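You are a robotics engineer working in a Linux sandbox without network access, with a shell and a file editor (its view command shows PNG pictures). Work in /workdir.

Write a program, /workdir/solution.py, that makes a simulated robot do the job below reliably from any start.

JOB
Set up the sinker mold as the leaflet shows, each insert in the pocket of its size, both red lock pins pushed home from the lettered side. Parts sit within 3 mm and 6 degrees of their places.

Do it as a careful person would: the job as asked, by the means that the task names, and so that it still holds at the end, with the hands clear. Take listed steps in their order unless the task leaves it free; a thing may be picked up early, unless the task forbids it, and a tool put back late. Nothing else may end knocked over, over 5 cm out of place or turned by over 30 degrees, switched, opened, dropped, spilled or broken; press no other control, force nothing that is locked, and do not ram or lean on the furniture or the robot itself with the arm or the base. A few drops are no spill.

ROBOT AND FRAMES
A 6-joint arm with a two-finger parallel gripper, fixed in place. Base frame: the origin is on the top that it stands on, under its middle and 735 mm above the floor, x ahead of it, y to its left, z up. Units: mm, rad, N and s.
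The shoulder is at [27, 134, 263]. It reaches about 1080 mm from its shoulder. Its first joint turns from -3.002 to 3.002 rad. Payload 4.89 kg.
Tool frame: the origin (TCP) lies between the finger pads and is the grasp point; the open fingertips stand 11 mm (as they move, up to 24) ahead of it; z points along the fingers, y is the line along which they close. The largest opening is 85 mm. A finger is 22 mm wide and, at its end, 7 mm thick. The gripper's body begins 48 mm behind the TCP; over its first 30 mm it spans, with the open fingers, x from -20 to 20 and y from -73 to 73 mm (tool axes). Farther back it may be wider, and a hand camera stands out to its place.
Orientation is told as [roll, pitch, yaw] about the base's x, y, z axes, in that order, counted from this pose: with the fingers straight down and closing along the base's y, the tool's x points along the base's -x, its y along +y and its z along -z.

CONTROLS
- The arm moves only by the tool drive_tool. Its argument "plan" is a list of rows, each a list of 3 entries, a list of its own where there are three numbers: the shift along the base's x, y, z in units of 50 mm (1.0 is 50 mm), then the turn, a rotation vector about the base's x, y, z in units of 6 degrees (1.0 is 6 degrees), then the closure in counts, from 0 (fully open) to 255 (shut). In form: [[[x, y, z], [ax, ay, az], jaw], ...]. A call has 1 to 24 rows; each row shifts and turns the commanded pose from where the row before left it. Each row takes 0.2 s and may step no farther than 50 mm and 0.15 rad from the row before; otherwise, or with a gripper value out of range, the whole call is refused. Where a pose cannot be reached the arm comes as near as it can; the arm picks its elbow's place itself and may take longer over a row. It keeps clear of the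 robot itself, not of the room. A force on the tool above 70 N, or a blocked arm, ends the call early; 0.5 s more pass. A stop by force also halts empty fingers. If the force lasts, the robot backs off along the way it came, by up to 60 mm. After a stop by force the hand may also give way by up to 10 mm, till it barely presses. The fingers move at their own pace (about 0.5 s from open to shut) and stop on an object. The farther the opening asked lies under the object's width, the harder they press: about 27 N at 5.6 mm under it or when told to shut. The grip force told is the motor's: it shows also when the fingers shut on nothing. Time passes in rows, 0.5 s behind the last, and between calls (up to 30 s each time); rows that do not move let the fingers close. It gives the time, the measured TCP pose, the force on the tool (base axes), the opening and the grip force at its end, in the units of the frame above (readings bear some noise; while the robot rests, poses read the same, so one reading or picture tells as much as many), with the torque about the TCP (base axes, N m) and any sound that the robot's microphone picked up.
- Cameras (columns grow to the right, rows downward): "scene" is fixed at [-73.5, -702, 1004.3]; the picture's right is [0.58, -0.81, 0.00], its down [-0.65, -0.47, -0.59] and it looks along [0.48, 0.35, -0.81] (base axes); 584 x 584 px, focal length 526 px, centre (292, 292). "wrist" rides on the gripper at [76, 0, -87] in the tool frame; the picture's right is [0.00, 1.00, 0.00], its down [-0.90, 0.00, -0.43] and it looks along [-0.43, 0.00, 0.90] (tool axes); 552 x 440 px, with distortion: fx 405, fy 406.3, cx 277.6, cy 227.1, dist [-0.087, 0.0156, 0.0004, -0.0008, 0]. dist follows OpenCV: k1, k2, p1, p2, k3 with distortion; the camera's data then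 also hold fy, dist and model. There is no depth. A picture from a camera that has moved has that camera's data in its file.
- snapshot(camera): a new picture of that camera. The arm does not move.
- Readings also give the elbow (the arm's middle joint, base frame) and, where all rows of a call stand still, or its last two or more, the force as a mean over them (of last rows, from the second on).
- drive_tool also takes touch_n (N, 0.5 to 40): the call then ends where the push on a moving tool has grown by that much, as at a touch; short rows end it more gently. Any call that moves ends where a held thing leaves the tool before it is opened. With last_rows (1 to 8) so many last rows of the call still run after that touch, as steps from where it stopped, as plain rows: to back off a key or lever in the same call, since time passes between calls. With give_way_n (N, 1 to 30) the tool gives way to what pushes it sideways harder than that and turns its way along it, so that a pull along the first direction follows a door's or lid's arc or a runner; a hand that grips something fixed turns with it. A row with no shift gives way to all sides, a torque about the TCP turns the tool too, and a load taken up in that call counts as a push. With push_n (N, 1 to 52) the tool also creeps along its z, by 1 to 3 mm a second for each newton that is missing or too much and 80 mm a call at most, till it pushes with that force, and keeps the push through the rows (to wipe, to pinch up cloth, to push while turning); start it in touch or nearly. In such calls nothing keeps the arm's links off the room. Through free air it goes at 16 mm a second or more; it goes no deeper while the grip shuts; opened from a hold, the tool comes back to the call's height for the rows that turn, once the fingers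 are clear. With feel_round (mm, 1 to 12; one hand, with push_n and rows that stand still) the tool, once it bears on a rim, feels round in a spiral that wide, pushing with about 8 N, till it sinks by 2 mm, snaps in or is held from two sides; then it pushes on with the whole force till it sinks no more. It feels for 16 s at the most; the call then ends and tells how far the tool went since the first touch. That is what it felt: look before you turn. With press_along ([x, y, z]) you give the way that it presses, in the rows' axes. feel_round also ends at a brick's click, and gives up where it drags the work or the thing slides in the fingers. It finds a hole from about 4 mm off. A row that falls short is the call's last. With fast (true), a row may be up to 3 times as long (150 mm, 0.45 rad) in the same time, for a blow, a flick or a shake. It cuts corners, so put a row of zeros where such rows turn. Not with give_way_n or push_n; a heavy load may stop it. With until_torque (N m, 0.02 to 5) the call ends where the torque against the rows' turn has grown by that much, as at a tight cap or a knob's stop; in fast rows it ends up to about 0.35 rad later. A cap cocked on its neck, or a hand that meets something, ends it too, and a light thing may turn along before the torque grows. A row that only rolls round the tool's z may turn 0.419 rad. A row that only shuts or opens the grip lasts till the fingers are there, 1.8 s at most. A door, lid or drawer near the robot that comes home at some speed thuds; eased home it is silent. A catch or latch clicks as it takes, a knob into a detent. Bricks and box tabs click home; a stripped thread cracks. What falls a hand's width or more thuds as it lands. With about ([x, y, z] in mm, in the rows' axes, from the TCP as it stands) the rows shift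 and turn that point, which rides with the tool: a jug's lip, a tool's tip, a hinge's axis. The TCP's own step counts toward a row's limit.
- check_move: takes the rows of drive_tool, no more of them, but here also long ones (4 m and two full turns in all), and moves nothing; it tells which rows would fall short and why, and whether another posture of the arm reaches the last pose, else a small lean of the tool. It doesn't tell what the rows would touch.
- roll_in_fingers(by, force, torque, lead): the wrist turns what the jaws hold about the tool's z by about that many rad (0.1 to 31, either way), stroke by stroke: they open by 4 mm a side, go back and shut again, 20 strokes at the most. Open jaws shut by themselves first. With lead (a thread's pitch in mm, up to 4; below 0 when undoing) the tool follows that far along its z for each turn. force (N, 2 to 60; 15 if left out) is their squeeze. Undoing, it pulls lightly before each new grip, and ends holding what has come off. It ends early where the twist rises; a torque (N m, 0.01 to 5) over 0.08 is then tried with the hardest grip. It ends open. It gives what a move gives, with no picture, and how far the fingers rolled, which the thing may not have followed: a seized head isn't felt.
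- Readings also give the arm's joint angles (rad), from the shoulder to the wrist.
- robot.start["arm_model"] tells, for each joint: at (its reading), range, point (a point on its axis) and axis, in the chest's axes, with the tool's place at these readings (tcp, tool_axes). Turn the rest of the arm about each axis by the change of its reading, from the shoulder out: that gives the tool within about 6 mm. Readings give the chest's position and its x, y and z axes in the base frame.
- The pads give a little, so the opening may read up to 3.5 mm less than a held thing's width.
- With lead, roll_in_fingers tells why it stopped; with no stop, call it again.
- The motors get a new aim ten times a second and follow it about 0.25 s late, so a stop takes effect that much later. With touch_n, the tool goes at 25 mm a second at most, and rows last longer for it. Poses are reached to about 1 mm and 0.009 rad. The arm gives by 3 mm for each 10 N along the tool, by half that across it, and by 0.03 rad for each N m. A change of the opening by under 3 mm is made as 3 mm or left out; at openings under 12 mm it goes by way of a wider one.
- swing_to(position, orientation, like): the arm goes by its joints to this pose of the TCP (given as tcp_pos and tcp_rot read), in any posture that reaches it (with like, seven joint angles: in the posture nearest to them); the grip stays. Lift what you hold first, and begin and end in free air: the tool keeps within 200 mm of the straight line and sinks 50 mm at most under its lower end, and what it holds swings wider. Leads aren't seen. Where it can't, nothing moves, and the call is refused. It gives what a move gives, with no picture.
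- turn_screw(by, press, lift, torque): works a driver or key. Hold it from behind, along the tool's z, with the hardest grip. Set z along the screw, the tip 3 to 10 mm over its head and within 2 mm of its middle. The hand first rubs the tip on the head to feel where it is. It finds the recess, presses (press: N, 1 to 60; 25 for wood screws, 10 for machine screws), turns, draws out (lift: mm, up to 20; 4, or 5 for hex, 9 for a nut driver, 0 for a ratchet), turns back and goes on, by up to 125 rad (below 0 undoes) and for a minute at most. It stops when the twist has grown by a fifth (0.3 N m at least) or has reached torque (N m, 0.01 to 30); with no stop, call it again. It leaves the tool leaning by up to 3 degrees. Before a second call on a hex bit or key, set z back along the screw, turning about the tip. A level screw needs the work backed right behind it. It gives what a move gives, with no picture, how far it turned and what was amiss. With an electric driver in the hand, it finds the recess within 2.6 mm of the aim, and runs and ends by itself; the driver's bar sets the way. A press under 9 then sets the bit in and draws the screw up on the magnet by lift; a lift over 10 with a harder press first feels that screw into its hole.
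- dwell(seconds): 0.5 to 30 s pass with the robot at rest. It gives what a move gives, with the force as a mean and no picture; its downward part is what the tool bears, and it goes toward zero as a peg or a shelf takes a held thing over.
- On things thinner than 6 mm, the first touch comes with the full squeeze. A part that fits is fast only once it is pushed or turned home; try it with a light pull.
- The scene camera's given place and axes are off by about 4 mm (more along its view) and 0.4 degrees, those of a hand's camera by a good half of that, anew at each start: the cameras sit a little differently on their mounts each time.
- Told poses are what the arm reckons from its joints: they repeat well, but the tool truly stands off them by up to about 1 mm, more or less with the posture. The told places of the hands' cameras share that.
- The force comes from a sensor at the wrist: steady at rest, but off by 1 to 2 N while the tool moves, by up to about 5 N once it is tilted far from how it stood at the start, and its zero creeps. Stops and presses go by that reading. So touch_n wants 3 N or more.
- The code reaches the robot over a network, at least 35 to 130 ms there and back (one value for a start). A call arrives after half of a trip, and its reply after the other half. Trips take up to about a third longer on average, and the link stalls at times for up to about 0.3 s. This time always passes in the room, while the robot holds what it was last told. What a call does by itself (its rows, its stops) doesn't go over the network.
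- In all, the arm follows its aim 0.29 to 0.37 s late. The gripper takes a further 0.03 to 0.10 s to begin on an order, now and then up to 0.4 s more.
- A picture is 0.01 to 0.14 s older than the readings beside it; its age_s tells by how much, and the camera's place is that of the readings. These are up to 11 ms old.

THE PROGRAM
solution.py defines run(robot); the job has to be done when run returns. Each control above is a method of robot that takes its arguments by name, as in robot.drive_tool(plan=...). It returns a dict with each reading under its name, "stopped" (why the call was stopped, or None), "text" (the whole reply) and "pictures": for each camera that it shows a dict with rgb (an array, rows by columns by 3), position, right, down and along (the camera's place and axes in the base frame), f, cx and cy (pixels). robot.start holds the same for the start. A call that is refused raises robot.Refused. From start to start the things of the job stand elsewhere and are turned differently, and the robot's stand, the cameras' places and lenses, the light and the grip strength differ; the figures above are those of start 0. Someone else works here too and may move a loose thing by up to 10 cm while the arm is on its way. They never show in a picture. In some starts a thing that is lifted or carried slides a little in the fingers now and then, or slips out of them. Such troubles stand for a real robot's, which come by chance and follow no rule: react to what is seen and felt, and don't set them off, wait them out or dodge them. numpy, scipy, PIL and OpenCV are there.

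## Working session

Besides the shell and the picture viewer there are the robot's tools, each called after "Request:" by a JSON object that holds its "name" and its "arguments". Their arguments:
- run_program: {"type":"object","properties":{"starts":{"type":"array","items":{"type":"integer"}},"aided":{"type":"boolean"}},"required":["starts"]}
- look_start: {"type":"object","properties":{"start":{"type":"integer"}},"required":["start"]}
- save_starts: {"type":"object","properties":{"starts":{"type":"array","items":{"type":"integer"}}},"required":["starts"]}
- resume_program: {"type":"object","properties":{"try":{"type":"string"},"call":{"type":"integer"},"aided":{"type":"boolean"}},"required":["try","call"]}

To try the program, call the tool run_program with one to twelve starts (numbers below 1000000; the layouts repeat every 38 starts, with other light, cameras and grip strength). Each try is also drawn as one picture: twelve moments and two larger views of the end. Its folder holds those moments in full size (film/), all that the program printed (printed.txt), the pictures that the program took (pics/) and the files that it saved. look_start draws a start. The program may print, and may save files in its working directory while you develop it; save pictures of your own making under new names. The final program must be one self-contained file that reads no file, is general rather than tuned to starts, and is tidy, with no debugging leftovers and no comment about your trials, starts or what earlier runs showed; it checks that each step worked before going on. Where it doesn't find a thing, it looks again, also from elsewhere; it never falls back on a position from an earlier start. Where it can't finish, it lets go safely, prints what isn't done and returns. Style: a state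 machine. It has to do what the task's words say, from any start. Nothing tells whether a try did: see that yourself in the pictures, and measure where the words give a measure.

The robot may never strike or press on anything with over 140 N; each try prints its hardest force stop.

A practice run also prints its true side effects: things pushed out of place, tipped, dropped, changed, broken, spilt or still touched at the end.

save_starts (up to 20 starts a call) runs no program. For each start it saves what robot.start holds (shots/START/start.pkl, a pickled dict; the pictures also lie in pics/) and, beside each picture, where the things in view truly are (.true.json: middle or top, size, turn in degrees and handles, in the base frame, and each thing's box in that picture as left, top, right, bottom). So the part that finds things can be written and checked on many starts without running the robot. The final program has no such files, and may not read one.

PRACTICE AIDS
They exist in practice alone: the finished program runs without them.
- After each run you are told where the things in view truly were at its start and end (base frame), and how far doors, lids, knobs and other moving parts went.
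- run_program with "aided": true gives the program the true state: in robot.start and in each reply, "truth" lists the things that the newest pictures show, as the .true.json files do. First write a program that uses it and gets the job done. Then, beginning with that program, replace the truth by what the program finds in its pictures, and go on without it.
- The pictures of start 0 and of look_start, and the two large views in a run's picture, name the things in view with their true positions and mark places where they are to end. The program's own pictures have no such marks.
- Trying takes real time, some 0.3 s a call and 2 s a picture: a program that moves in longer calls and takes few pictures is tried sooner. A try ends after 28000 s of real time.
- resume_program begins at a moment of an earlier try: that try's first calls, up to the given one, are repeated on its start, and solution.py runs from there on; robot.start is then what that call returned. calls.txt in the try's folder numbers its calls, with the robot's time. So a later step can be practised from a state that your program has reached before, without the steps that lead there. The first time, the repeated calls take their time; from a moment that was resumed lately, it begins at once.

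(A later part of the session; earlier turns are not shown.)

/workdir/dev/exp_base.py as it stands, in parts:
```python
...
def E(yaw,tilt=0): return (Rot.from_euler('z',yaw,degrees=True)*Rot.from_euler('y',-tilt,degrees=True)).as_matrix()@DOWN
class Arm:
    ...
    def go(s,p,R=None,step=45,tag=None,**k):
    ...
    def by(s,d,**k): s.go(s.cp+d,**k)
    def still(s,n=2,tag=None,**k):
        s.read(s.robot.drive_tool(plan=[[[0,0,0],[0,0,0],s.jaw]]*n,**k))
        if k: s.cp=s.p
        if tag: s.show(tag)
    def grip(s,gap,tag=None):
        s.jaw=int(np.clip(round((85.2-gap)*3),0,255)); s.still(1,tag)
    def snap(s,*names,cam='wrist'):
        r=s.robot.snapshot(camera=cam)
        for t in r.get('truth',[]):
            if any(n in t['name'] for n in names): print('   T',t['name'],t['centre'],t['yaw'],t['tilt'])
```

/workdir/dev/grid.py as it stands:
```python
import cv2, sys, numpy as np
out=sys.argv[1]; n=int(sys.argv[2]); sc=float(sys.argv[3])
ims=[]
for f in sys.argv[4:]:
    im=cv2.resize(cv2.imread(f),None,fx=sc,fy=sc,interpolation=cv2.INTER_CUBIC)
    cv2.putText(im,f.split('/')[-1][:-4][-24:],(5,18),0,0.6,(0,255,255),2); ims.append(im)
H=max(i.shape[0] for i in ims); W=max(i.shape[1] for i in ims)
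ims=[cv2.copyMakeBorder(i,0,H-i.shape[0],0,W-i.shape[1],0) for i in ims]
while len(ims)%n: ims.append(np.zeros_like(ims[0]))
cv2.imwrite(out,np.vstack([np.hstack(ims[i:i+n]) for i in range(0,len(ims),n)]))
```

Request:
{"name": "run_program", "arguments": {"starts": [1]}}

```text
start 1: the program ran to its end; ended at 61 s after 57 calls; force stops 0; side effects: none; picture: runs/007_start1/film.png
truly, at the start (base frame, mm): quarter ounce insert middle [314.0, -327.0, 30.0], turned -87.0 degrees; half ounce insert middle [353.0, -469.0, 18.0], turned -47.0 degrees; one ounce insert middle [496.0, -433.0, 30.0], turned 142.0 degrees; two ounce insert middle [186.0, -436.0, 18.0], turned 66.0 degrees; sprue plate middle [485.0, -227.0, 28.0], turned 0.0 degrees; lock pin middle [295.0, -235.0, 27.0], turned 0.0 degrees; lock pin middle [695.0, -235.0, 27.0], turned 0.0 degrees; core pin middle [675.0, -386.0, 45.0], turned 0.0 degrees; core pin middle [729.0, -387.0, 45.0], turned 0.0 degrees; core pin middle [675.0, -326.0, 45.0], turned 0.0 degrees; core pin middle [730.0, -326.0, 45.0], turned 0.0 degrees; pouring cup middle [491.0, -173.0, 27.0], turned 57.0 degrees; mold block middle [495.0, -347.0, 50.0], turned 0.0 degrees; mold parts board middle [495.0, -312.0, 21.0], turned 0.0 degrees; mold leaflet middle [489.0, -25.0, 133.0], turned 0.0 degrees
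truly, at the end (base frame, mm): quarter ounce insert middle [314.0, -327.0, 30.0], turned -87.0 degrees; half ounce insert middle [353.0, -469.0, 18.0], turned -47.0 degrees; one ounce insert middle [496.0, -433.0, 30.0], turned 142.0 degrees; two ounce insert middle [186.0, -436.0, 18.0], turned 66.0 degrees; sprue plate middle [485.0, -227.0, 28.0], turned 0.0 degrees; lock pin middle [295.0, -235.0, 27.0], turned 0.0 degrees; lock pin middle [695.0, -235.0, 27.0], turned 0.0 degrees; core pin middle [675.0, -386.0, 45.0], turned 0.0 degrees; core pin middle [729.0, -387.0, 45.0], turned 0.0 degrees; core pin middle [675.0, -326.0, 45.0], turned 0.0 degrees; core pin middle [730.0, -326.0, 45.0], turned 0.0 degrees; pouring cup middle [491.0, -173.0, 27.0], turned 57.0 degrees; mold block middle [495.0, -347.0, 50.0], turned 0.0 degrees; mold parts board middle [495.0, -312.0, 21.0], turned 0.0 degrees; mold leaflet middle [489.0, -25.0, 133.0], turned 0.0 degrees
0, 2.037, 2.239, 1.571, -1.011]
1mm [ 0.3  0.3 -0.1] [0.0, 0.0, 0.0] [-1.011, 0.206, 0.0, 2.039, 2.241, 1.571, -1.011]
1mm [ 0.2  0.1 -0.4] [0.0, 0.0, 0.0] [-1.012, 0.208, 0.0, 2.039, 2.244, 1.571, -1.011]
1mm [ 0.   0.2 -0.3] [0.002, 0.002, 0.0] [-1.011, 0.209, 0.0, 2.04, 2.248, 1.571, -1.011]
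1mm [ 0.3  0.1 -0.2] [0.002, 0.002, 0.0] [-1.011, 0.211, 0.0, 2.042, 2.25, 1.571, -1.011]
.4mm [0.3 0.1 0.2] [0.0, 0.0, 0.0] [-1.011, 0.211, 0.0, 2.042, 2.25, 1.571, -1.011]
.4mm [0.3 0.1 0.6] [0.0, 0.0, 0.0] [-1.011, 0.211, 0.0, 2.042, 2.25, 1.571, -1.011]
.4mm [ 0.2  0.1 -0.2] [0.002, 0.002, 0.0] [-1.011, 0.213, 0.0, 2.042, 2.253, 1.571, -1.011]
.4mm [0.2 0.1 0.3] [0.0, 0.0, 0.0] [-1.011, 0.213, 0.0, 2.042, 2.253, 1.571, -1.011]
.4mm [0.2 0.1 0.6] [0.0, 0.0, 0.0] [-1.011, 0.213, 0.0, 2.042, 2.253, 1.571, -1.011]
.4mm [0.2 0.2 0. ] [0.002, 0.002, 0.0] [-1.011, 0.215, 0.0, 2.044, 2.257, 1.571, -1.011]
6mm touch [ 0.4  0.1 -0.2] [0.0, 0.0, 0.0] [-1.011, 0.225, 0.0, 2.051, 2.274, 1.571, -1.011]
6mm touch [0.2 0.2 0.3] [0.002, 0.002, 0.0] [-1.011, 0.234, 0.0, 2.056, 2.288, 1.571, -1.011]
6mm touch [0.3 0.  0. ] [0.002, 0.002, 0.0] [-1.011, 0.246, 0.0, 2.063, 2.307, 1.571, -1.011]
6mm touch [ 0.3  0.2 -0.1] [0.002, 0.002, 0.0] [-1.011, 0.257, 0.0, 2.068, 2.323, 1.571, -1.011]
6mm touch [ 0.3 -0.2 -0.2] [0.0, 0.0, 0.0] [-1.011, 0.269, 0.0, 2.073, 2.34, 1.571, -1.011]
6mm touch [ 0.4 -0.1  0.2] [0.002, 0.002, 0.0] [-1.011, 0.279, 0.0, 2.079, 2.356, 1.571, -1.011]
yaw [ 0.5 -0.1  0.2] [0.002, 0.0, 0.197] [-1.011, 0.279, 0.0, 2.079, 2.356, 1.571, -1.208]
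yaw [ 0.5 -0.1  0.1] [0.002, 0.0, 0.398] [-1.011, 0.279, 0.0, 2.079, 2.356, 1.571, -1.408]
yaw [ 0.5 -0.1  0.1] [0.002, 0.0, 0.6] [-1.011, 0.279, 0.0, 2.079, 2.356, 1.571, -1.613]
yaw [ 0.5 -0.1  0. ] [0.002, 0.0, 0.796] [-1.011, 0.279, 0.0, 2.079, 2.356, 1.571, -1.808]
yaw [ 0.5 -0.1 -0.1] [0.002, 0.0, 1.004] [-1.011, 0.279, 0.0, 2.079, 2.356, 1.571, -2.016]
yaw [ 0.5 -0.1 -0.2] [0.002, 0.0, 1.203] [-1.011, 0.279, 0.0, 2.079, 2.356, 1.573, -2.215]
push 54.3 [435.5, -347.1, 151.5] [0.002, 0.0, 1.203] gap 85.2 0.0 F [0.1, 0.1, 0.7]  [-0.03, 0.02, 0.01] 
[0.  0.  0.1]
push 56.1 [435.5, -347.4, 150.6] [0.002, 0.0, 1.203] gap 85.2 0.0 F [-0.1, 0.0, 0.5]  [-0.01, -0.01, 0.01] 
[ 0.  -0.3 -0.8]
push 57.9 [435.4, -347.1, 150.5] [0.002, 0.0, 1.203] gap 85.2 0.0 F [0.0, -0.3, 0.6]  [0.04, 0.01, 0.02] 
[ 0.   0.2 -1.1]
push 59.7 [435.5, -347.2, 151.5] [0.002, 0.0, 1.203] gap 85.2 0.0 F [0.3, -0.6, 0.1]  [0.09, 0.04, 0.0] 
[0. 0. 0.]
```

```bash
cd /workdir; cat runs/007*/printed.txt | cut -c1-260
```

```text
down20 [0.1 0.  0.4] [0.002, 0.002, 0.0] [-1.012, 0.194, 0.0, 2.028, 2.22, 1.571, -1.012]
   still [0.1 0.  0.3] [0.002, 0.002, 0.0] [-1.012, 0.194, 0.0, 2.03, 2.222, 1.571, -1.012]
down20 [0.1 0.1 0.4] [0.002, 0.002, 0.0] [-1.012, 0.194, 0.0, 2.028, 2.22, 1.571, -1.012]
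   still [0.  0.1 0.3] [0.002, 0.0, 0.0] [-1.012, 0.194, 0.0, 2.03, 2.222, 1.571, -1.012]
down20 [ 0.1 -0.1  0. ] [0.002, 0.002, 0.0] [-1.012, 0.194, 0.0, 2.028, 2.222, 1.571, -1.012]
   still [ 0.1 -0.1  0.2] [0.0, 0.0, 0.0] [-1.012, 0.194, 0.0, 2.028, 2.222, 1.571, -1.012]
down20 [ 0.2 -0.4 -0.1] [0.002, 0.002, 0.0] [-1.012, 0.195, 0.0, 2.028, 2.222, 1.571, -1.012]
   still [ 0.2 -0.4  0. ] [0.0, 0.0, 0.0] [-1.012, 0.194, 0.0, 2.028, 2.222, 1.571, -1.012]
fromx [ 0.3 -0.2 -0.4] [0.002, 0.0, 0.0] [-1.012, 0.194, 0.0, 2.03, 2.224, 1.569, -1.012]
   still [ 0.5 -0.2 -0.3] [0.002, 0.002, 0.0] [-1.012, 0.195, 0.0, 2.028, 2.222, 1.571, -1.011]
fromx [0.4 0.3 0. ] [0.002, 0.0, 0.0] [-1.012, 0.194, 0.0, 2.03, 2.224, 1.569, -1.012]
   still [0.5 0.2 0.1] [0.002, 0.002, 0.0] [-1.011, 0.194, 0.0, 2.028, 2.222, 1.571, -1.011]
fromx [ 0.2 -0.1  0.1] [0.002, 0.0, 0.0] [-1.012, 0.194, 0.0, 2.03, 2.222, 1.569, -1.012]
   still [0.2 0.  0. ] [0.002, 0.002, 0.0] [-1.012, 0.194, 0.0, 2.028, 2.222, 1.571, -1.011]
1mm [0.3 0.2 0.3] [0.002, 0.002, 0.0] [-1.012, 0.195, 0.0, 2.03, 2.224, 1.571, -1.011]
1mm [0.2 0.2 0.2] [0.002, 0.002, 0.0] [-1.012, 0.197, 0.0, 2.032, 2.227, 1.571, -1.011]
1mm [0.3 0.1 0. ] [0.002, 0.002, 0.0] [-1.011, 0.199, 0.0, 2.033, 2.231, 1.571, -1.011]
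1mm [0.2 0.  0.1] [0.0, 0.0, 0.0] [-1.012, 0.201, 0.0, 2.033, 2.232, 1.571, -1.011]
1mm [0.2 0.1 0. ] [0.0, 0.0, 0.0] [-1.012, 0.202, 0.0, 2.035, 2.236, 1.571, -1.011]
1mm [0.3 0.  0. ] [0.0, 0.0, 0.0] [-1.012, 0.204, 0.0, 2.037, 2.239, 1.571, -1.011]
1mm [ 0.3  0.3 -0.1] [0.0, 0.0, 0.0] [-1.011, 0.206, 0.0, 2.039, 2.241, 1.571, -1.011]
1mm [ 0.2  0.1 -0.4] [0.0, 0.0, 0.0] [-1.012, 0.208, 0.0, 2.039, 2.244, 1.571, -1.011]
1mm [ 0.   0.2 -0.3] [0.002, 0.002, 0.0] [-1.011, 0.209, 0.0, 2.04, 2.248, 1.571, -1.011]
1mm [ 0.3  0.1 -0.2] [0.002, 0.002, 0.0] [-1.011, 0.211, 0.0, 2.042, 2.25, 1.571, -1.011]
.4mm [0.3 0.1 0.2] [0.0, 0.0, 0.0] [-1.011, 0.211, 0.0, 2.042, 2.25, 1.571, -1.011]
.4mm [0.3 0.1 0.6] [0.0, 0.0, 0.0] [-1.011, 0.211, 0.0, 2.042, 2.25, 1.571, -1.011]
.4mm [ 0.2  0.1 -0.2] [0.002, 0.002, 0.0] [-1.011, 0.213, 0.0, 2.042, 2.253, 1.571, -1.011]
.4mm [0.2 0.1 0.3] [0.0, 0.0, 0.0] [-1.011, 0.213, 0.0, 2.042, 2.253, 1.571, -1.011]
.4mm [0.2 0.1 0.6] [0.0, 0.0, 0.0] [-1.011, 0.213, 0.0, 2.042, 2.253, 1.571, -1.011]
.4mm [0.2 0.2 0. ] [0.002, 0.002, 0.0] [-1.011, 0.215, 0.0, 2.044, 2.257, 1.571, -1.011]
6mm touch [ 0.4  0.1 -0.2] [0.0, 0.0, 0.0] [-1.011, 0.225, 0.0, 2.051, 2.274, 1.571, -1.011]
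6mm touch [0.2 0.2 0.3] [0.002, 0.002, 0.0] [-1.011, 0.234, 0.0, 2.056, 2.288, 1.571, -1.011]
6mm touch [0.3 0.  0. ] [0.002, 0.002, 0.0] [-1.011, 0.246, 0.0, 2.063, 2.307, 1.571, -1.011]
6mm touch [ 0.3  0.2 -0.1] [0.002, 0.002, 0.0] [-1.011, 0.257, 0.0, 2.068, 2.323, 1.571, -1.011]
6mm touch [ 0.3 -0.2 -0.2] [0.0, 0.0, 0.0] [-1.011, 0.269, 0.0, 2.073, 2.34, 1.571, -1.011]
6mm touch [ 0.4 -0.1  0.2] [0.002, 0.002, 0.0] [-1.011, 0.279, 0.0, 2.079, 2.356, 1.571, -1.011]
yaw [ 0.5 -0.1  0.2] [0.002, 0.0, 0.197] [-1.011, 0.279, 0.0, 2.079, 2.356, 1.571, -1.208]
yaw [ 0.5 -0.1  0.1] [0.002, 0.0, 0.398] [-1.011, 0.279, 0.0, 2.079, 2.356, 1.571, -1.408]
yaw [ 0.5 -0.1  0.1] [0.002, 0.0, 0.6] [-1.011, 0.279, 0.0, 2.079, 2.356, 1.571, -1.613]
yaw [ 0.5 -0.1  0. ] [0.002, 0.0, 0.796] [-1.011, 0.279, 0.0, 2.079, 2.356, 1.571, -1.808]
yaw [ 0.5 -0.1 -0.1] [0.002, 0.0, 1.004] [-1.011, 0.279, 0.0, 2.079, 2.356, 1.571, -2.016]
yaw [ 0.5 -0.1 -0.2] [0.002, 0.0, 1.203] [-1.011, 0.279, 0.0, 2.079, 2.356, 1.573, -2.215]
push 54.3 [435.5, -347.1, 151.5] [0.002, 0.0, 1.203] gap 85.2 0.0 F [0.1, 0.1, 0.7]  [-0.03, 0.02, 0.01] 
[0.  0.  0.1]
push 56.1 [435.5, -347.4, 150.6] [0.002, 0.0, 1.203] gap 85.2 0.0 F [-0.1, 0.0, 0.5]  [-0.01, -0.01, 0.01] 
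[ 0.  -0.3 -0.8]
push 57.9 [435.4, -347.1, 150.5] [0.002, 0.0, 1.203] gap 85.2 0.0 F [0.0, -0.3, 0.6]  [0.04, 0.01, 0.02] 
[ 0.   0.2 -1.1]
push 59.7 [435.5, -347.2, 151.5] [0.002, 0.0, 1.203] gap 85.2 0.0 F [0.3, -0.6, 0.1]  [0.09, 0.04, 0.0] 
[0. 0. 0.]
```

```bash
cd /workdir; cat dev/exp_base.py > solution.py; cat >> solution.py <<'E'
def run(robot):
    a=Arm(robot)
    Z=np.array([0,0,1.]); Y=np.array([0,1.,0])
    def enter(P,way,depth,tag,pre=3):
        P=np.array(P,float)
        u=np.array([1.,0,0]); v=np.cross(way,u)
        for o in [(0,0)]+[(.8*np.cos(t),.8*np.sin(t)) for t in np.arange(6)*1.047]+[(1.6*np.cos(t),1.6*np.sin(t)) for t in np.arange(10)*.628]:
            Q=P+u*o[0]+v*o[1]
            a.go(Q-way*(pre+1)); a.still(3); f0=np.array(a.r['mean force']); ok=True
            for s in np.arange(-pre,5.1,1.0):
                err=a.p-a.cp; err-=way*(err@way)
                a.go(Q+way*s-err); f=np.array(a.r['ft_force'])-f0
                print('   ',tag,np.round(o,1),s,np.round(a.p-P,1),np.round(f,1))
                if -f@way>2.2: ok=False; break
            if ok:
                a.by(way*(depth-5+3),step=2,touch_n=4,tag=tag+' in'); return True
        return False
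    def pick(p,R,d,hz=130,extra=14):
        a.go([*a.cp[:2],hz]); a.grip(d+extra); a.go([p[0],p[1],hz],R); a.go([p[0],p[1],p[2]+35]); a.snap()
        a.go(np.array(p)+Z*2); a.go(np.array(p)-(a.p-a.cp)); a.grip(0,'grip'); a.snap(); a.go([p[0],p[1],hz],step=20,tag='lift')
    def drop(d,*n):
        a.grip(d+8,'open'); a.by([0,0,45],step=20); a.snap(*n)
    for (x,y,z),d,px,n in (((314,-327,48),20,435,'quarter'),((353,-469,36),24,475,'half'),((496,-433,48),28,515,'one'),((186,-436,36),32,555,'two')):
        pick([x,y,z+9],E(0),d,150); a.go([px,-347,150]); a.go([px,-347,95]); a.snap(n)
        enter([px,-347,42+45],-Z,18,n); drop(d,n,'block')
    pick([485,-227,46],E(0),44,140,10); a.go([495,-347,140]); a.go([495,-347,118]); a.snap('plate')
    enter([495,-347,88+24],-Z,28,'plate'); drop(44,'plate','block')
    for x,px in ((295,401),(695,589)):
        pick([x,-260,42],E(-90),16,130); a.go([px,-405,130]); a.go([px,-405,92]); a.snap('lock')
        enter([px,-355-54,76+15],Y,26,'lock',pre=2); drop(16,'lock','block')
    for (x,y),px in (((675.5,-386),435),((729,-387),475),((675,-326),515),((730,-326),555)):
        pick([x,y,80],E(0),14,160); a.go([px,-347,160]); a.go([px,-347,143]); a.snap('core')
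        enter([px,-347,72+64],-Z,36,'core'); drop(14,'block')
    pick([491,-173,50],E(90),22,160); a.go([495,-347,160],E(0)); a.go([495,-347,118]); a.snap('cup')
    enter([495,-347,72+38],-Z,10,'cup'); drop(22,'cup','core')
    a.go([495,-347,180]); a.go([495,-330,150],E(90)); a.snap(); a.snap(cam='scene')
E
sed -i 's/a.go(\[px,-405,130\]); a.go(\[px,-405,92\])/a.go([px,-415,130]); a.go([px,-415,92])/' solution.py
```

```text
(no output)
```

Request:
{"name": "run_program", "arguments": {"starts": [1], "aided": true}}

```text
start 1: the program ran to its end; ended at 353 s after 338 calls; force stops 0; side effects: none; picture: runs/008_start1/film.png
truly, at the start (base frame, mm): quarter ounce insert middle [314.0, -327.0, 30.0], turned -87.0 degrees; half ounce insert middle [353.0, -469.0, 18.0], turned -47.0 degrees; one ounce insert middle [496.0, -433.0, 30.0], turned 142.0 degrees; two ounce insert middle [186.0, -436.0, 18.0], turned 66.0 degrees; sprue plate middle [485.0, -227.0, 28.0], turned 0.0 degrees; lock pin middle [295.0, -235.0, 27.0], turned 0.0 degrees; lock pin middle [695.0, -235.0, 27.0], turned 0.0 degrees; core pin middle [675.0, -386.0, 45.0], turned 0.0 degrees; core pin middle [729.0, -387.0, 45.0], turned 0.0 degrees; core pin middle [675.0, -326.0, 45.0], turned 0.0 degrees; core pin middle [730.0, -326.0, 45.0], turned 0.0 degrees; pouring cup middle [491.0, -173.0, 27.0], turned 57.0 degrees; mold block middle [495.0, -347.0, 50.0], turned 0.0 degrees; mold parts board middle [495.0, -312.0, 21.0], turned 0.0 degrees; mold leaflet middle [489.0, -25.0, 133.0], turned 0.0 degrees
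truly, at the end (base frame, mm): sprue plate middle [495.0, -347.0, 66.0], turned 0.0 degrees; lock pin middle [402.0, -358.0, 75.0], turned 1.0 degrees; lock pin middle [590.0, -359.0, 75.0], turned 1.0 degrees; core pin middle [436.0, -348.0, 65.0], turned 0.0 degrees; core pin middle [475.0, -347.0, 65.0], turned 0.0 degrees; core pin middle [516.0, -347.0, 65.0], turned 0.0 degrees; core pin middle [555.0, -347.0, 65.0], turned 0.0 degrees; pouring cup middle [495.0, -346.0, 77.0], turned -34.0 degrees; mold block middle [495.0, -347.0, 50.0], turned 0.0 degrees; mold parts board middle [495.0, -312.0, 21.0], turned 0.0 degrees; mold leaflet middle [489.0, -25.0, 133.0], turned 0.0 degrees
.1]
    core [0 0] -2.0 [0.1 0.9 1.7] [-0.3  0.1  0.1]
    core [0 0] -1.0 [-0.4  0.   0.5] [0.3 0.3 0. ]
    core [0 0] 0.0 [ 0.4 -0.6 -0.6] [-0.3  0.1  0.3]
    core [0 0] 1.0 [-0.4 -0.1 -0.6] [0.1 0.4 0.1]
    core [0 0] 2.0 [ 0.2  0.3 -2.5] [-0.3 -0.2  0. ]
    core [0 0] 3.0 [ 0.   0.4 -3.7] [ 0.1 -0.1  0.3]
    core [0 0] 4.0 [ 0.2 -0.5 -4.6] [ 0.1 -0.1  0.2]
    core [0 0] 5.0 [-0.7  0.3 -5.4] [0.3 0.2 0.1]
core in 316.8 [554.3, -347.1, 100.0] [-0.003, 0.004, 0.0] gap 13.6 32.0 F [-0.4, 0.3, 0.7]  [-0.06, -0.08, 0.02] stopped in row 18: the force on the tool changed by as much as was asked; the commanded pose now lies on the row's line, as far along as the tool got stopped in row 18: the force on the tool changed by as much as was asked; the commanded pose now lies on the row's line, as far along as the tool got
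open 317.9 [554.3, -347.1, 99.9] [-0.003, 0.004, 0.0] gap 21.6 0.1 F [-0.4, 0.2, 0.2] [-0.24, 0.36, 0.29] [-0.05, -0.04, 0.02] 
   T mold block [495.0, -347.0, 50.0] 0.0 0
grip 328.4 [491.4, -172.9, 50.1] [-0.002, 0.007, 1.573] gap 22.0 32.5 F [-0.2, 0.3, 0.5] [-0.1, 0.06, 0.51] [-0.02, 0.0, 0.02] 
lift 330.4 [491.8, -173.3, 160.6] [0.002, 0.003, 1.573] gap 22.0 31.8 F [0.0, 0.2, -0.9]  [-0.05, 0.02, -0.02] 
   T pouring cup [496.0, -347.0, 95.0] -34.0 0
    cup [0 0] -3.0 [0.1 0.1 2.9] [-0.1  0.1  0.2]
    cup [0 0] -2.0 [-0.3 -0.9  2.7] [0.5 0.1 0. ]
    cup [0 0] -1.0 [0.2 0.4 1.2] [-0.1 -0.4  0.4]
    cup [0 0] 0.0 [0.2 0.1 0. ] [ 0.5 -0.7  0.8]
    cup [0 0] 1.0 [ 0.2  0.1 -0.3] [ 0.4 -0.2  0.6]
    cup [0 0] 2.0 [-0.2 -0.8 -1.5] [ 0.1 -0.1  0.3]
    cup [0 0] 3.0 [-0.4  0.6 -2.6] [ 0.2 -1.7  0.3]
    cup [0 0] 4.0 [ 0.4  0.2 -3.9] [-0.2 -0.6  0.3]
    cup [0 0] 5.0 [ 0.2  0.1 -5.1] [ 0. -0.  0.]
cup in 346.6 [494.6, -346.4, 100.0] [-0.004, 0.004, 0.002] gap 22.0 31.2 F [0.1, -0.2, 1.2]  [0.02, 0.01, 0.01] stopped in row 5: the force on the tool changed by as much as was asked; the commanded pose now lies on the row's line, as far along as the tool got stopped in row 5: the force on the tool changed by as much as was asked; the commanded pose now lies on the row's line, as far along as the tool got
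open 347.7 [494.6, -346.4, 99.9] [-0.004, 0.004, 0.002] gap 29.2 0.0 F [-0.3, -0.2, 0.4] [-0.31, 0.06, 0.71] [0.03, -0.01, 0.0] 
   T core pin [436.0, -348.0, 65.0] 0.0 0
   T core pin [475.0, -347.0, 65.0] 0.0 0
   T core pin [516.0, -347.0, 65.0] 0.0 0
   T core pin [555.0, -347.0, 65.0] 0.0 0
   T pouring cup [495.0, -346.0, 77.0] -34.0 0
```

```bash
cd /workdir; sed 's/stopped in row.*/STOP/' runs/008*/printed.txt | awk '!/^    [a-z]/ || $0 ~ /\] (-1|0|1|2|3)\.0 /' | cut -c1-150 | head -150
```

```text
grip 8.2 [314.4, -327.3, 57.0] [0.002, 0.002, 0.0] gap 20.0 31.9 F [0.0, 0.2, 0.5] [0.0, 0.06, 1.1] [0.0, 0.01, 0.01] 
lift 9.9 [314.6, -327.2, 150.2] [0.002, 0.002, 0.0] gap 20.0 32.6 F [0.1, 0.1, -0.6]  [-0.03, 0.02, -0.02] 
   T quarter ounce insert [435.0, -347.0, 68.0] -86.0 0
    quarter [0 0] -1.0 [-0.3  1.4  1. ] [-0.5 -0.1  0. ]
    quarter [0 0] 0.0 [ 0.2 -0.4 -0.3] [-0.4  0.2 -0.2]
    quarter [0 0] 1.0 [ 0.1 -0.1 -1.6] [-0.7  0.  -0.3]
    quarter [0 0] 2.0 [ 0.1 -0.1 -1.9] [-0.2  0.  -0.3]
    quarter [0 0] 3.0 [-0.1 -0.2 -3.4] [-0.2  0.1 -0.7]
quarter in 25.2 [435.2, -347.3, 68.8] [0.002, 0.002, 0.0] gap 20.0 32.0 F [0.2, -0.1, 1.2]  [0.01, 0.04, 0.02] STOP
open 26.3 [434.2, -346.8, 68.6] [0.002, 0.0, 0.0] gap 28.0 0.0 F [0.5, 0.2, 0.6] [0.39, -0.09, 0.88] [-0.03, 0.08, 0.01] 
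   T quarter ounce insert [435.0, -347.0, 42.0] -86.0 0
   T mold block [495.0, -347.0, 50.0] 0.0 0
grip 35.2 [352.9, -469.5, 45.6] [0.002, 0.0, 0.0] gap 23.2 31.9 F [0.1, 0.7, 0.5] [-0.04, 0.5, 0.77] [-0.06, 0.02, 0.0] 
lift 37.3 [352.3, -467.9, 149.8] [0.002, 0.0, 0.0] gap 23.2 32.0 F [0.2, -0.4, -1.0]  [0.05, 0.02, -0.01] 
   T half ounce insert [475.0, -346.0, 67.0] -47.0 0
    half [0 0] -1.0 [ 0.2 -0.5  1.2] [0.3 0.5 0.4]
    half [0 0] 0.0 [ 0.   1.  -0.2] [ 0.4  0.3 -0. ]
    half [0 0] 1.0 [ 0.1 -0.1 -1. ] [ 0.2  0.2 -0. ]
    half [0 0] 2.0 [ 0.2 -0.2 -2.5] [ 0.2  0.2 -0.5]
    half [0 0] 3.0 [ 0.2 -0.1 -2.9] [ 0.4  0.4 -0.2]
half in 52.9 [475.1, -347.4, 69.4] [0.0, 0.0, 0.0] gap 23.2 31.5 F [0.2, -0.5, 1.7]  [0.04, 0.02, 0.02] STOP
open 54.0 [475.1, -347.4, 69.4] [0.0, 0.0, 0.0] gap 31.6 0.1 F [-0.3, -0.7, 0.8] [0.22, -0.39, 0.9] [0.09, -0.03, 0.02] 
   T half ounce insert [475.0, -347.0, 42.0] -47.0 0
   T mold block [495.0, -347.0, 50.0] 0.0 0
grip 62.6 [495.4, -433.4, 57.1] [0.0, 0.0, 0.0] gap 27.6 31.8 F [-0.2, 0.3, 0.9] [-0.04, 0.34, 1.07] [-0.01, 0.01, 0.0] 
lift 64.3 [495.7, -433.2, 150.3] [0.0, 0.0, 0.0] gap 27.6 31.8 F [0.0, -0.4, -1.4]  [0.05, 0.01, -0.01] 
   T one ounce insert [515.0, -347.0, 68.0] 142.0 0
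    one [0 0] -1.0 [ 0.5 -0.2  0.7] [ 0.1 -0.1 -0.6]
    one [0 0] 0.0 [ 0.  -1.   0.3] [ 0.5 -0.1 -0.2]
    one [0 0] 1.0 [-0.4  0.4 -1.2] [ 0.6 -0.1 -0.9]
    one [0 0] 2.0 [-0.5  0.4 -1.7] [ 0.5  0.  -0.3]
    one [0 0] 3.0 [ 0.2 -0.1 -3.3] [-0.8  0.1 -0.1]
one in 79.5 [514.9, -347.4, 68.9] [0.0, 0.0, 0.0] gap 27.6 31.8 F [-0.2, -0.2, 1.3]  [0.02, 0.03, 0.02] STOP
open 80.6 [514.9, -347.4, 68.9] [0.0, 0.0, 0.0] gap 36.0 0.0 F [0.2, -0.3, 0.9] [0.1, -0.05, 0.97] [0.02, 0.03, 0.01] 
   T one ounce insert [516.0, -347.0, 42.0] 142.0 0
   T mold block [495.0, -347.0, 50.0] 0.0 0
grip 91.0 [185.9, -435.9, 44.9] [0.0, -0.001, 0.0] gap 31.6 31.9 F [-0.2, 0.0, 0.7] [-0.08, 0.2, 0.94] [-0.02, -0.01, -0.01] 
lift 93.0 [186.6, -435.5, 150.3] [0.0, -0.001, 0.0] gap 31.6 31.8 F [-0.1, 0.3, -2.3]  [-0.04, -0.02, -0.01] 
   T two ounce insert [556.0, -346.0, 69.0] 66.0 0
    two [0 0] -1.0 [0.  0.  1.3] [ 0.3 -0.1 -0.4]
    two [0 0] 0.0 [0.1 0.1 0.7] [ 0.4 -0.6  0.7]
    two [0 0] 1.0 [-0.2 -0.1 -0.4] [ 0.1 -0.3  0.4]
    two [0 0] 2.0 [-0.1  0.2 -1.6] [ 0.2 -0.6  0.4]
    two [0 0] 3.0 [ 0.1  0.2 -2.5] [ 0.5 -0.5  0.3]
two in 111.3 [555.1, -346.8, 68.7] [0.0, 0.0, 0.0] gap 31.6 31.8 F [0.5, 0.1, -0.8]  [-0.04, 0.07, 0.01] STOP
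open 112.5 [555.1, -346.8, 68.8] [0.0, 0.0, 0.0] gap 40.4 0.0 F [0.3, 0.0, 0.7] [0.27, 0.16, 0.26] [-0.02, 0.04, 0.03] 
   T two ounce insert [555.0, -347.0, 42.0] 66.0 0
   T mold block [495.0, -347.0, 50.0] 0.0 0
grip 122.0 [485.0, -227.0, 45.8] [0.002, -0.001, 0.0] gap 44.0 31.7 F [-0.9, 0.8, 4.6] [-0.18, 0.26, 1.29] [0.15, 0.22, 0.01] 
lift 123.8 [484.8, -226.8, 140.1] [0.0, 0.0, 0.0] gap 44.0 31.5 F [0.1, -0.1, -3.0]  [0.0, 0.01, -0.01] 
   T sprue plate [495.0, -347.0, 100.0] 0.0 0
    plate [0 0] -1.0 [ 0.9 -0.2  1.1] [-0.3  0.1  0. ]
    plate [0 0] 0.0 [-0.2  0.4 -0.1] [-0.5 -0.2 -0.3]
    plate [0 0] 1.0 [-0.9 -0.3 -1.1] [-0.   0.5 -0.2]
    plate [0 0] 2.0 [ 0.8 -0.2 -1.9] [ 0.1  0.2 -0.4]
    plate [0 0] 3.0 [-0.2  0.2 -2.9] [ 0.9  0.5 -0.3]
plate in 139.9 [495.0, -347.6, 83.8] [0.002, 0.0, 0.0] gap 44.0 31.5 F [-0.2, 0.0, -2.1]  [-0.02, -0.06, 0.01] STOP
open 141.0 [495.0, -347.5, 83.7] [0.002, 0.0, 0.0] gap 51.6 0.2 F [0.3, 0.5, 0.6] [0.13, 0.45, 0.2] [-0.09, 0.06, 0.01] 
   T sprue plate [495.0, -347.0, 66.0] 0.0 0
   T mold block [495.0, -347.0, 50.0] 0.0 0
grip 151.7 [294.4, -259.7, 42.3] [-0.002, -0.002, -1.572] gap 15.6 31.9 F [0.2, 0.0, 0.7] [0.21, 0.17, 0.73] [-0.01, 0.03, 0.02] 
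lift 153.4 [294.7, -259.9, 130.1] [-0.002, -0.002, -1.572] gap 15.6 31.7 F [-0.1, 0.0, -0.4]  [-0.01, -0.02, -0.01] 
   T lock pin [401.0, -390.0, 77.0] 0.0 0
   T lock pin [695.0, -235.0, 27.0] 0.0 0
   T mold block [495.0, -347.0, 50.0] 0.0 0
    lock [0 0] -1.0 [-0.8 -1.1  0.8] [ 0.4  0.2 -0.4]
    lock [0 0] 0.0 [ 0.   0.5 -0.6] [ 0.3 -0.3 -0.3]
    lock [0 0] 1.0 [0.7 1.3 0.5] [ 0.1 -0.5 -0.8]
    lock [0 0] 2.0 [-0.3  2.1 -0.8] [ 0.6  0.2 -0.5]
    lock [0 0] 3.0 [0.2 3.1 0.2] [ 0.3 -0.2 -0.6]
lock in 168.9 [400.8, -382.9, 91.2] [-0.002, -0.003, -1.572] gap 15.6 31.1 F [-0.3, -1.3, -0.2]  [0.0, -0.04, -0.01] STOP
open 170.0 [400.8, -383.0, 91.1] [-0.002, -0.002, -1.572] gap 24.4 0.0 F [-0.2, 0.0, -0.2] [-0.25, -0.44, 0.07] [0.0, -0.03, 0.0] 
   T lock pin [401.0, -358.0, 75.0] 0.0 3
   T lock pin [695.0, -235.0, 27.0] 0.0 0
   T mold block [495.0, -347.0, 50.0] 0.0 0
grip 179.9 [694.6, -259.8, 41.8] [-0.002, -0.004, -1.572] gap 15.6 32.0 F [0.4, -0.1, 0.5] [0.2, 0.06, 0.65] [0.03, 0.04, 0.02] 
lift 181.7 [695.8, -259.3, 129.9] [-0.002, -0.004, -1.572] gap 15.6 30.9 F [0.1, 0.7, -0.5]  [-0.12, 0.03, -0.01] 
   T lock pin [401.0, -358.0, 75.0] 0.0 3
   T lock pin [590.0, -390.0, 76.0] 0.0 0
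   T mold block [495.0, -347.0, 50.0] 0.0 0
    lock [0 0] -1.0 [-0.1 -0.8 -0.2] [0.7 0.2 0.1]
    lock [0 0] 0.0 [ 0.3  0.1 -0.2] [ 0.7 -0.4 -0.1]
    lock [0 0] 1.0 [-0.5  0.5 -0.6] [ 0.4 -0.4  0.1]
    lock [0 0] 2.0 [0.  2.5 0.4] [ 0.1 -1.5 -0.7]
    lock [0 0] 3.0 [0.5 3.4 0. ] [-0.2 -0.5 -0.5]
lock in 197.5 [589.1, -382.4, 91.4] [-0.002, -0.007, -1.571] gap 15.6 32.2 F [0.0, -0.9, 0.3]  [0.04, 0.04, 0.02] STOP
open 198.6 [589.1, -382.5, 91.4] [0.003, 0.0, -1.571] gap 24.4 0.0 F [0.3, -0.4, 0.2] [0.17, -0.55, 0.32] [0.05, 0.03, -0.02] 
   T lock pin [402.0, -358.0, 75.0] 0.0 3
   T lock pin [590.0, -358.0, 75.0] 0.0 3
   T mold block [495.0, -347.0, 50.0] 0.0 0
grip 209.6 [675.0, -386.3, 80.5] [-0.002, 0.004, 0.0] gap 13.6 31.9 F [0.1, 0.4, 0.6] [-0.08, 0.29, 0.61] [-0.03, 0.03, 0.02] 
lift 211.1 [675.4, -385.5, 159.3] [-0.002, 0.005, 0.0] gap 13.6 31.9 F [0.0, 0.3, -0.3]  [-0.04, 0.0, 0.0] 
   T core pin [435.0, -347.0, 107.0] 0.0 1
   T core pin [729.0, -387.0, 45.0] 0.0 2
   T core pin [675.0, -326.0, 45.0] 0.0 2
   T core pin [730.0, -326.0, 45.0] 0.0 2
    core [0 0] -1.0 [-0.4 -0.6  0.5] [ 0.2 -0.2  0.1]
    core [0 0] 0.0 [ 0.3  0.5 -0.6] [ 0.3  0.3 -0. ]
    core [0 0] 1.0 [ 0.3  0.4 -0.5] [0.4 0.1 0.1]
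    core [0 0] 2.0 [-0.3 -0.4 -1.5] [0.2 0.9 0.4]
    core [0 0] 3.0 [-0.5 -0.3 -2.9] [ 0.3  0.1 -0.1]
core in 228.5 [435.5, -347.8, 100.7] [-0.002, 0.004, 0.0] gap 13.6 31.5 F [-0.6, 0.4, 0.8]  [-0.04, -0.05, 0.0] STOP
open 229.6 [435.5, -347.8, 100.7] [-0.002, 0.004, 0.0] gap 21.6 0.0 F [-0.1, 0.0, -0.2] [-0.17, 0.23, 0.28] [0.0, -0.01, 0.01] 
   T mold block [495.0, -347.0, 50.0] 0.0 0
grip 239.4 [729.4, -387.0, 80.4] [-0.003, 0.004, 0.0] gap 13.6 31.7 F [-0.7, 0.1, 0.3] [-0.21, 0.13, 0.59] [0.0, -0.07, 0.0] 
lift 241.0 [728.5, -386.3, 159.8] [-0.003, 0.004, 0.0] gap 13.6 31.7 F [0.2, 0.3, -0.6]  [-0.05, 0.03, -0.01] 
   T core pin [435.0, -348.0, 65.0] 0.0 0
   T core pin [474.0, -346.0, 108.0] 0.0 2
   T core pin [675.0, -326.0, 45.0] 0.0 2
   T core pin [730.0, -326.0, 45.0] 0.0 2
    core [0 0] -1.0 [0.  1.  1.1] [ 0.1  0.2 -0.4]
    core [0 0] 0.0 [ 0.  -0.5  0. ] [ 0.2  0.3 -0.7]
    core [0 0] 1.0 [-0.5  0.  -1.2] [ 0.7 -0.6 -0.6]
    core [0 0] 2.0 [-0.4  0.  -1.3] [ 0.8 -0.5 -0.7]
    core [0 0] 3.0 [ 0.3  0.3 -3.3] [-0.9 -0.3 -0.1]
core in 258.5 [475.4, -346.7, 100.9] [-0.003, 0.004, 0.0] gap 13.6 31.7 F [-0.2, 0.3, 0.9]  [-0.06, -0.04, 0.02] STOP
open 259.6 [475.4, -346.7, 100.8] [-0.003, 0.004, 0.0] gap 21.6 0.1 F [-0.6, 0.0, 0.1] [-0.35, 0.29, 0.55] [-0.02, -0.06, 0.02] 
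   T mold block [495.0, -347.0, 50.0] 0.0 0
grip 268.8 [674.8, -326.1, 79.3] [-0.005, 0.003, 0.0] gap 13.6 31.9 F [-0.1, -0.3, 0.3] [-0.06, -0.22, 0.42] [-0.05, -0.02, 0.01] 
lift 270.6 [674.5, -326.1, 159.8] [-0.004, 0.003, 0.0] gap 13.6 32.0 F [0.1, 0.1, -0.8]  [-0.05, 0.03, 0.01] 
   T core pin [436.0, -348.0, 65.0] 0.0 0
   T core pin [475.0, -347.0, 65.0] 0.0 0
   T core pin [515.0, -347.0, 108.0] 0.0 1
   T core pin [730.0, -326.0, 45.0] 0.0 2
    core [0 0] -1.0 [0.9 0.2 0.7] [-0.  -0.2 -0.4]
    core [0 0] 0.0 [-0.4 -0.1 -0.5] [-0.1  0.2  0.2]
    core [0 0] 1.0 [-0.5  0.  -1.7] [ 0.1  0.4 -0.3]
    core [0 0] 2.0 [ 0.7  0.4 -2.6] [-0.4  0.  -0.1]
    core [0 0] 3.0 [ 0.  -0.5 -2.8] [0.1 0.9 0.3]
core in 287.7 [515.2, -346.7, 99.2] [-0.003, 0.004, 0.0] gap 13.6 31.8 F [-0.3, 0.4, 0.6]  [-0.07, -0.06, 0.01] STOP
open 288.8 [515.2, -346.7, 99.1] [-0.003, 0.004, 0.0] gap 21.6 0.1 F [-0.4, 0.5, 0.2] [-0.23, 0.45, 0.35] [-0.08, -0.08, 0.01] 
   T mold block [495.0, -347.0, 50.0] 0.0 0
grip 298.1 [729.5, -326.1, 80.0] [-0.005, 0.004, 0.0] gap 13.6 31.9 F [-0.5, -0.7, 1.2] [-0.33, -0.19, 1.27] [-0.06, -0.11, 0.01] 
lift 299.8 [729.9, -326.1, 160.0] [-0.003, 0.004, 0.0] gap 13.6 31.9 F [-0.2, -0.5, -0.8]  [0.06, -0.02, -0.03] 
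   T core pin [436.0, -348.0, 65.0] 0.0 0
   T core pin [475.0, -347.0, 65.0] 0.0 0
   T core pin [516.0, -347.0, 65.0] 0.0 0
   T core pin [555.0, -347.0, 108.0] 0.0 1
    core [0 0] -1.0 [-0.4  0.   0.5] [0.3 0.3 0. ]
    core [0 0] 0.0 [ 0.4 -0.6 -0.6] [-0.3  0.1  0.3]
    core [0 0] 1.0 [-0.4 -0.1 -0.6] [0.1 0.4 0.1]
    core [0 0] 2.0 [ 0.2  0.3 -2.5] [-0.3 -0.2  0. ]
    core [0 0] 3.0 [ 0.   0.4 -3.7] [ 0.1 -0.1  0.3]
core in 316.8 [554.3, -347.1, 100.0] [-0.003, 0.004, 0.0] gap 13.6 32.0 F [-0.4, 0.3, 0.7]  [-0.06, -0.08, 0.02] STOP
open 317.9 [554.3, -347.1, 99.9] [-0.003, 0.004, 0.0] gap 21.6 0.1 F [-0.4, 0.2, 0.2] [-0.24, 0.36, 0.29] [-0.05, -0.04, 0.02] 
   T mold block [495.0, -347.0, 50.0] 0.0 0
grip 328.4 [491.4, -172.9, 50.1] [-0.002, 0.007, 1.573] gap 22.0 32.5 F [-0.2, 0.3, 0.5] [-0.1, 0.06, 0.51] [-0.02, 0.0, 0.02] 
lift 330.4 [491.8, -173.3, 160.6] [0.002, 0.003, 1.573] gap 22.0 31.8 F [0.0, 0.2, -0.9]  [-0.05, 0.02, -0.02] 
   T pouring cup [496.0, -347.0, 95.0] -34.0 0
    cup [0 0] -1.0 [0.2 0.4 1.2] [-0.1 -0.4  0.4]
```

```bash
cd /workdir; P=($(ls runs/008_start1/pics/*wrist.png)); echo ${#P[@]}; python3 dev/grid.py view/a.png 4 0.85 ${P[1]} ${P[2]} ${P[3]} ${P[13]} ${P[14]} ${P[15]} ${P[16]} ${P[19]} ${P[21]} ${P[22]} ${P[23]} ${P[24]} ${P[30]} ${P[35]} ${P[47]} ${P[49]}
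cat dev/exp_base.py > solution.py; cat >> solution.py <<'E'
def run(robot):
    a=Arm(robot); rng=np.random.default_rng(0)
    P=np.array([435,-347,250.])
    def series(tag,f,n=14,**k):
        a.go(P,E(0)); E_=[]
        for i in range(n):
            a.by(f(i),**k); E_.append(a.p-a.cp)
        E_=np.array(E_); print(tag,'mean',np.round(E_.mean(0),2),'sd',np.round(E_.std(0),2),'dsd',np.round(np.diff(E_,axis=0).std(0),2))
    series('1z',lambda i:[0,0,-1])
    series('1z+.3',lambda i:[*rng.normal(0,.3,2),-1])
    series('1z+.05',lambda i:[*rng.normal(0,.05,2),-1])
    series('5z+.3',lambda i:[*rng.normal(0,.3,2),-5])
    series('5z+.3 rows',lambda i:[*rng.normal(0,.3,2),-5],step=1.3)
    series('1x',lambda i:[1,0,0])
    series('5x',lambda i:[5,0,0])
    series('1xy',lambda i:[.71,.71,0])
    series('3xy rows',lambda i:[3,3,0],step=1.3)
    series('20 rand',lambda i:rng.normal(0,10,3))
    series('3 updown+.3',lambda i:[*rng.normal(0,.3,2),3*(-1)**i])
    series('3 updown',lambda i:[0,0,3*(-1)**i])
    series('1z',lambda i:[0,0,-1])
E
```

```text
50
```

Request:
{"name": "run_program", "arguments": {"starts": [2]}}

```text
start 2: the program ran to its end; ended at 199 s after 195 calls; force stops 0; side effects: none; picture: runs/009_start2/film.png
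truly, at the start (base frame, mm): quarter ounce insert middle [206.0, -482.0, 18.0], turned -112.0 degrees; half ounce insert middle [463.0, -406.0, 30.0], turned -8.0 degrees; one ounce insert middle [126.0, -393.0, 14.0], turned -86.0 degrees; two ounce insert middle [364.0, -475.0, 18.0], turned 103.0 degrees; sprue plate middle [435.0, -227.0, 28.0], turned 0.0 degrees; lock pin middle [245.0, -235.0, 27.0], turned 0.0 degrees; lock pin middle [645.0, -235.0, 27.0], turned 0.0 degrees; core pin middle [625.0, -386.0, 45.0], turned 0.0 degrees; core pin middle [679.0, -387.0, 45.0], turned 0.0 degrees; core pin middle [625.0, -326.0, 45.0], turned 0.0 degrees; core pin middle [680.0, -326.0, 45.0], turned 0.0 degrees; pouring cup middle [305.0, -469.0, 15.0], turned -10.0 degrees; mold leaflet middle [430.0, -28.0, 133.0], turned 1.0 degrees
truly, at the end (base frame, mm): quarter ounce insert middle [206.0, -482.0, 18.0], turned -112.0 degrees; half ounce insert middle [463.0, -406.0, 30.0], turned -8.0 degrees; one ounce insert middle [126.0, -393.0, 14.0], turned -86.0 degrees; two ounce insert middle [364.0, -475.0, 18.0], turned 103.0 degrees; sprue plate middle [435.0, -227.0, 28.0], turned 0.0 degrees; lock pin middle [245.0, -235.0, 27.0], turned 0.0 degrees; lock pin middle [645.0, -235.0, 27.0], turned 0.0 degrees; core pin middle [625.0, -386.0, 45.0], turned 0.0 degrees; core pin middle [679.0, -387.0, 45.0], turned 0.0 degrees; core pin middle [625.0, -326.0, 45.0], turned 0.0 degrees; core pin middle [680.0, -326.0, 45.0], turned 0.0 degrees; pouring cup middle [305.0, -469.0, 15.0], turned -10.0 degrees; mold block middle [445.0, -347.0, 50.0], turned 0.0 degrees; mold parts board middle [445.0, -312.0, 21.0], turned 0.0 degrees; mold leaflet middle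 [446.0, -36.0, 133.0], turned 1.0 degrees
1z mean [-0.2  -0.16 -0.01] sd [0.11 0.08 0.38] dsd [0.18 0.11 0.48]
1z+.3 mean [-0.23  0.03  0.11] sd [0.32 0.26 0.28] dsd [0.51 0.31 0.28]
1z+.05 mean [-0.08 -0.17 -0.01] sd [0.14 0.19 0.34] dsd [0.24 0.19 0.42]
5z+.3 mean [-0.31  0.06  0.01] sd [0.31 0.29 0.31] dsd [0.51 0.39 0.51]
5z+.3 rows mean [-0.64 -0.55  1.54] sd [0.4  0.26 0.85] dsd [0.3  0.26 0.44]
1x mean [-0.83 -0.8   2.72] sd [0.26 0.3  0.35] dsd [0.41 0.5  0.22]
5x mean [-0.81 -0.71  2.86] sd [0.23 0.34 0.18] dsd [0.29 0.55 0.28]
1xy mean [-0.93 -0.97  2.94] sd [0.35 0.33 0.3 ] dsd [0.3  0.4  0.27]
3xy rows mean [0.81 0.54 2.65] sd [0.83 0.82 0.21] dsd [0.25 0.51 0.23]
20 rand mean [1.73 2.07 2.71] sd [0.26 0.23 0.3 ] dsd [0.32 0.34 0.38]
3 updown+.3 mean [1.66 1.87 2.72] sd [0.36 0.26 0.18] dsd [0.5  0.39 0.19]
3 updown mean [1.56 2.09 2.52] sd [0.14 0.14 0.15] dsd [0.25 0.21 0.28]
1z mean [1.61 2.25 2.84] sd [0.08 0.11 0.38] dsd [0.1  0.13 0.52]
```

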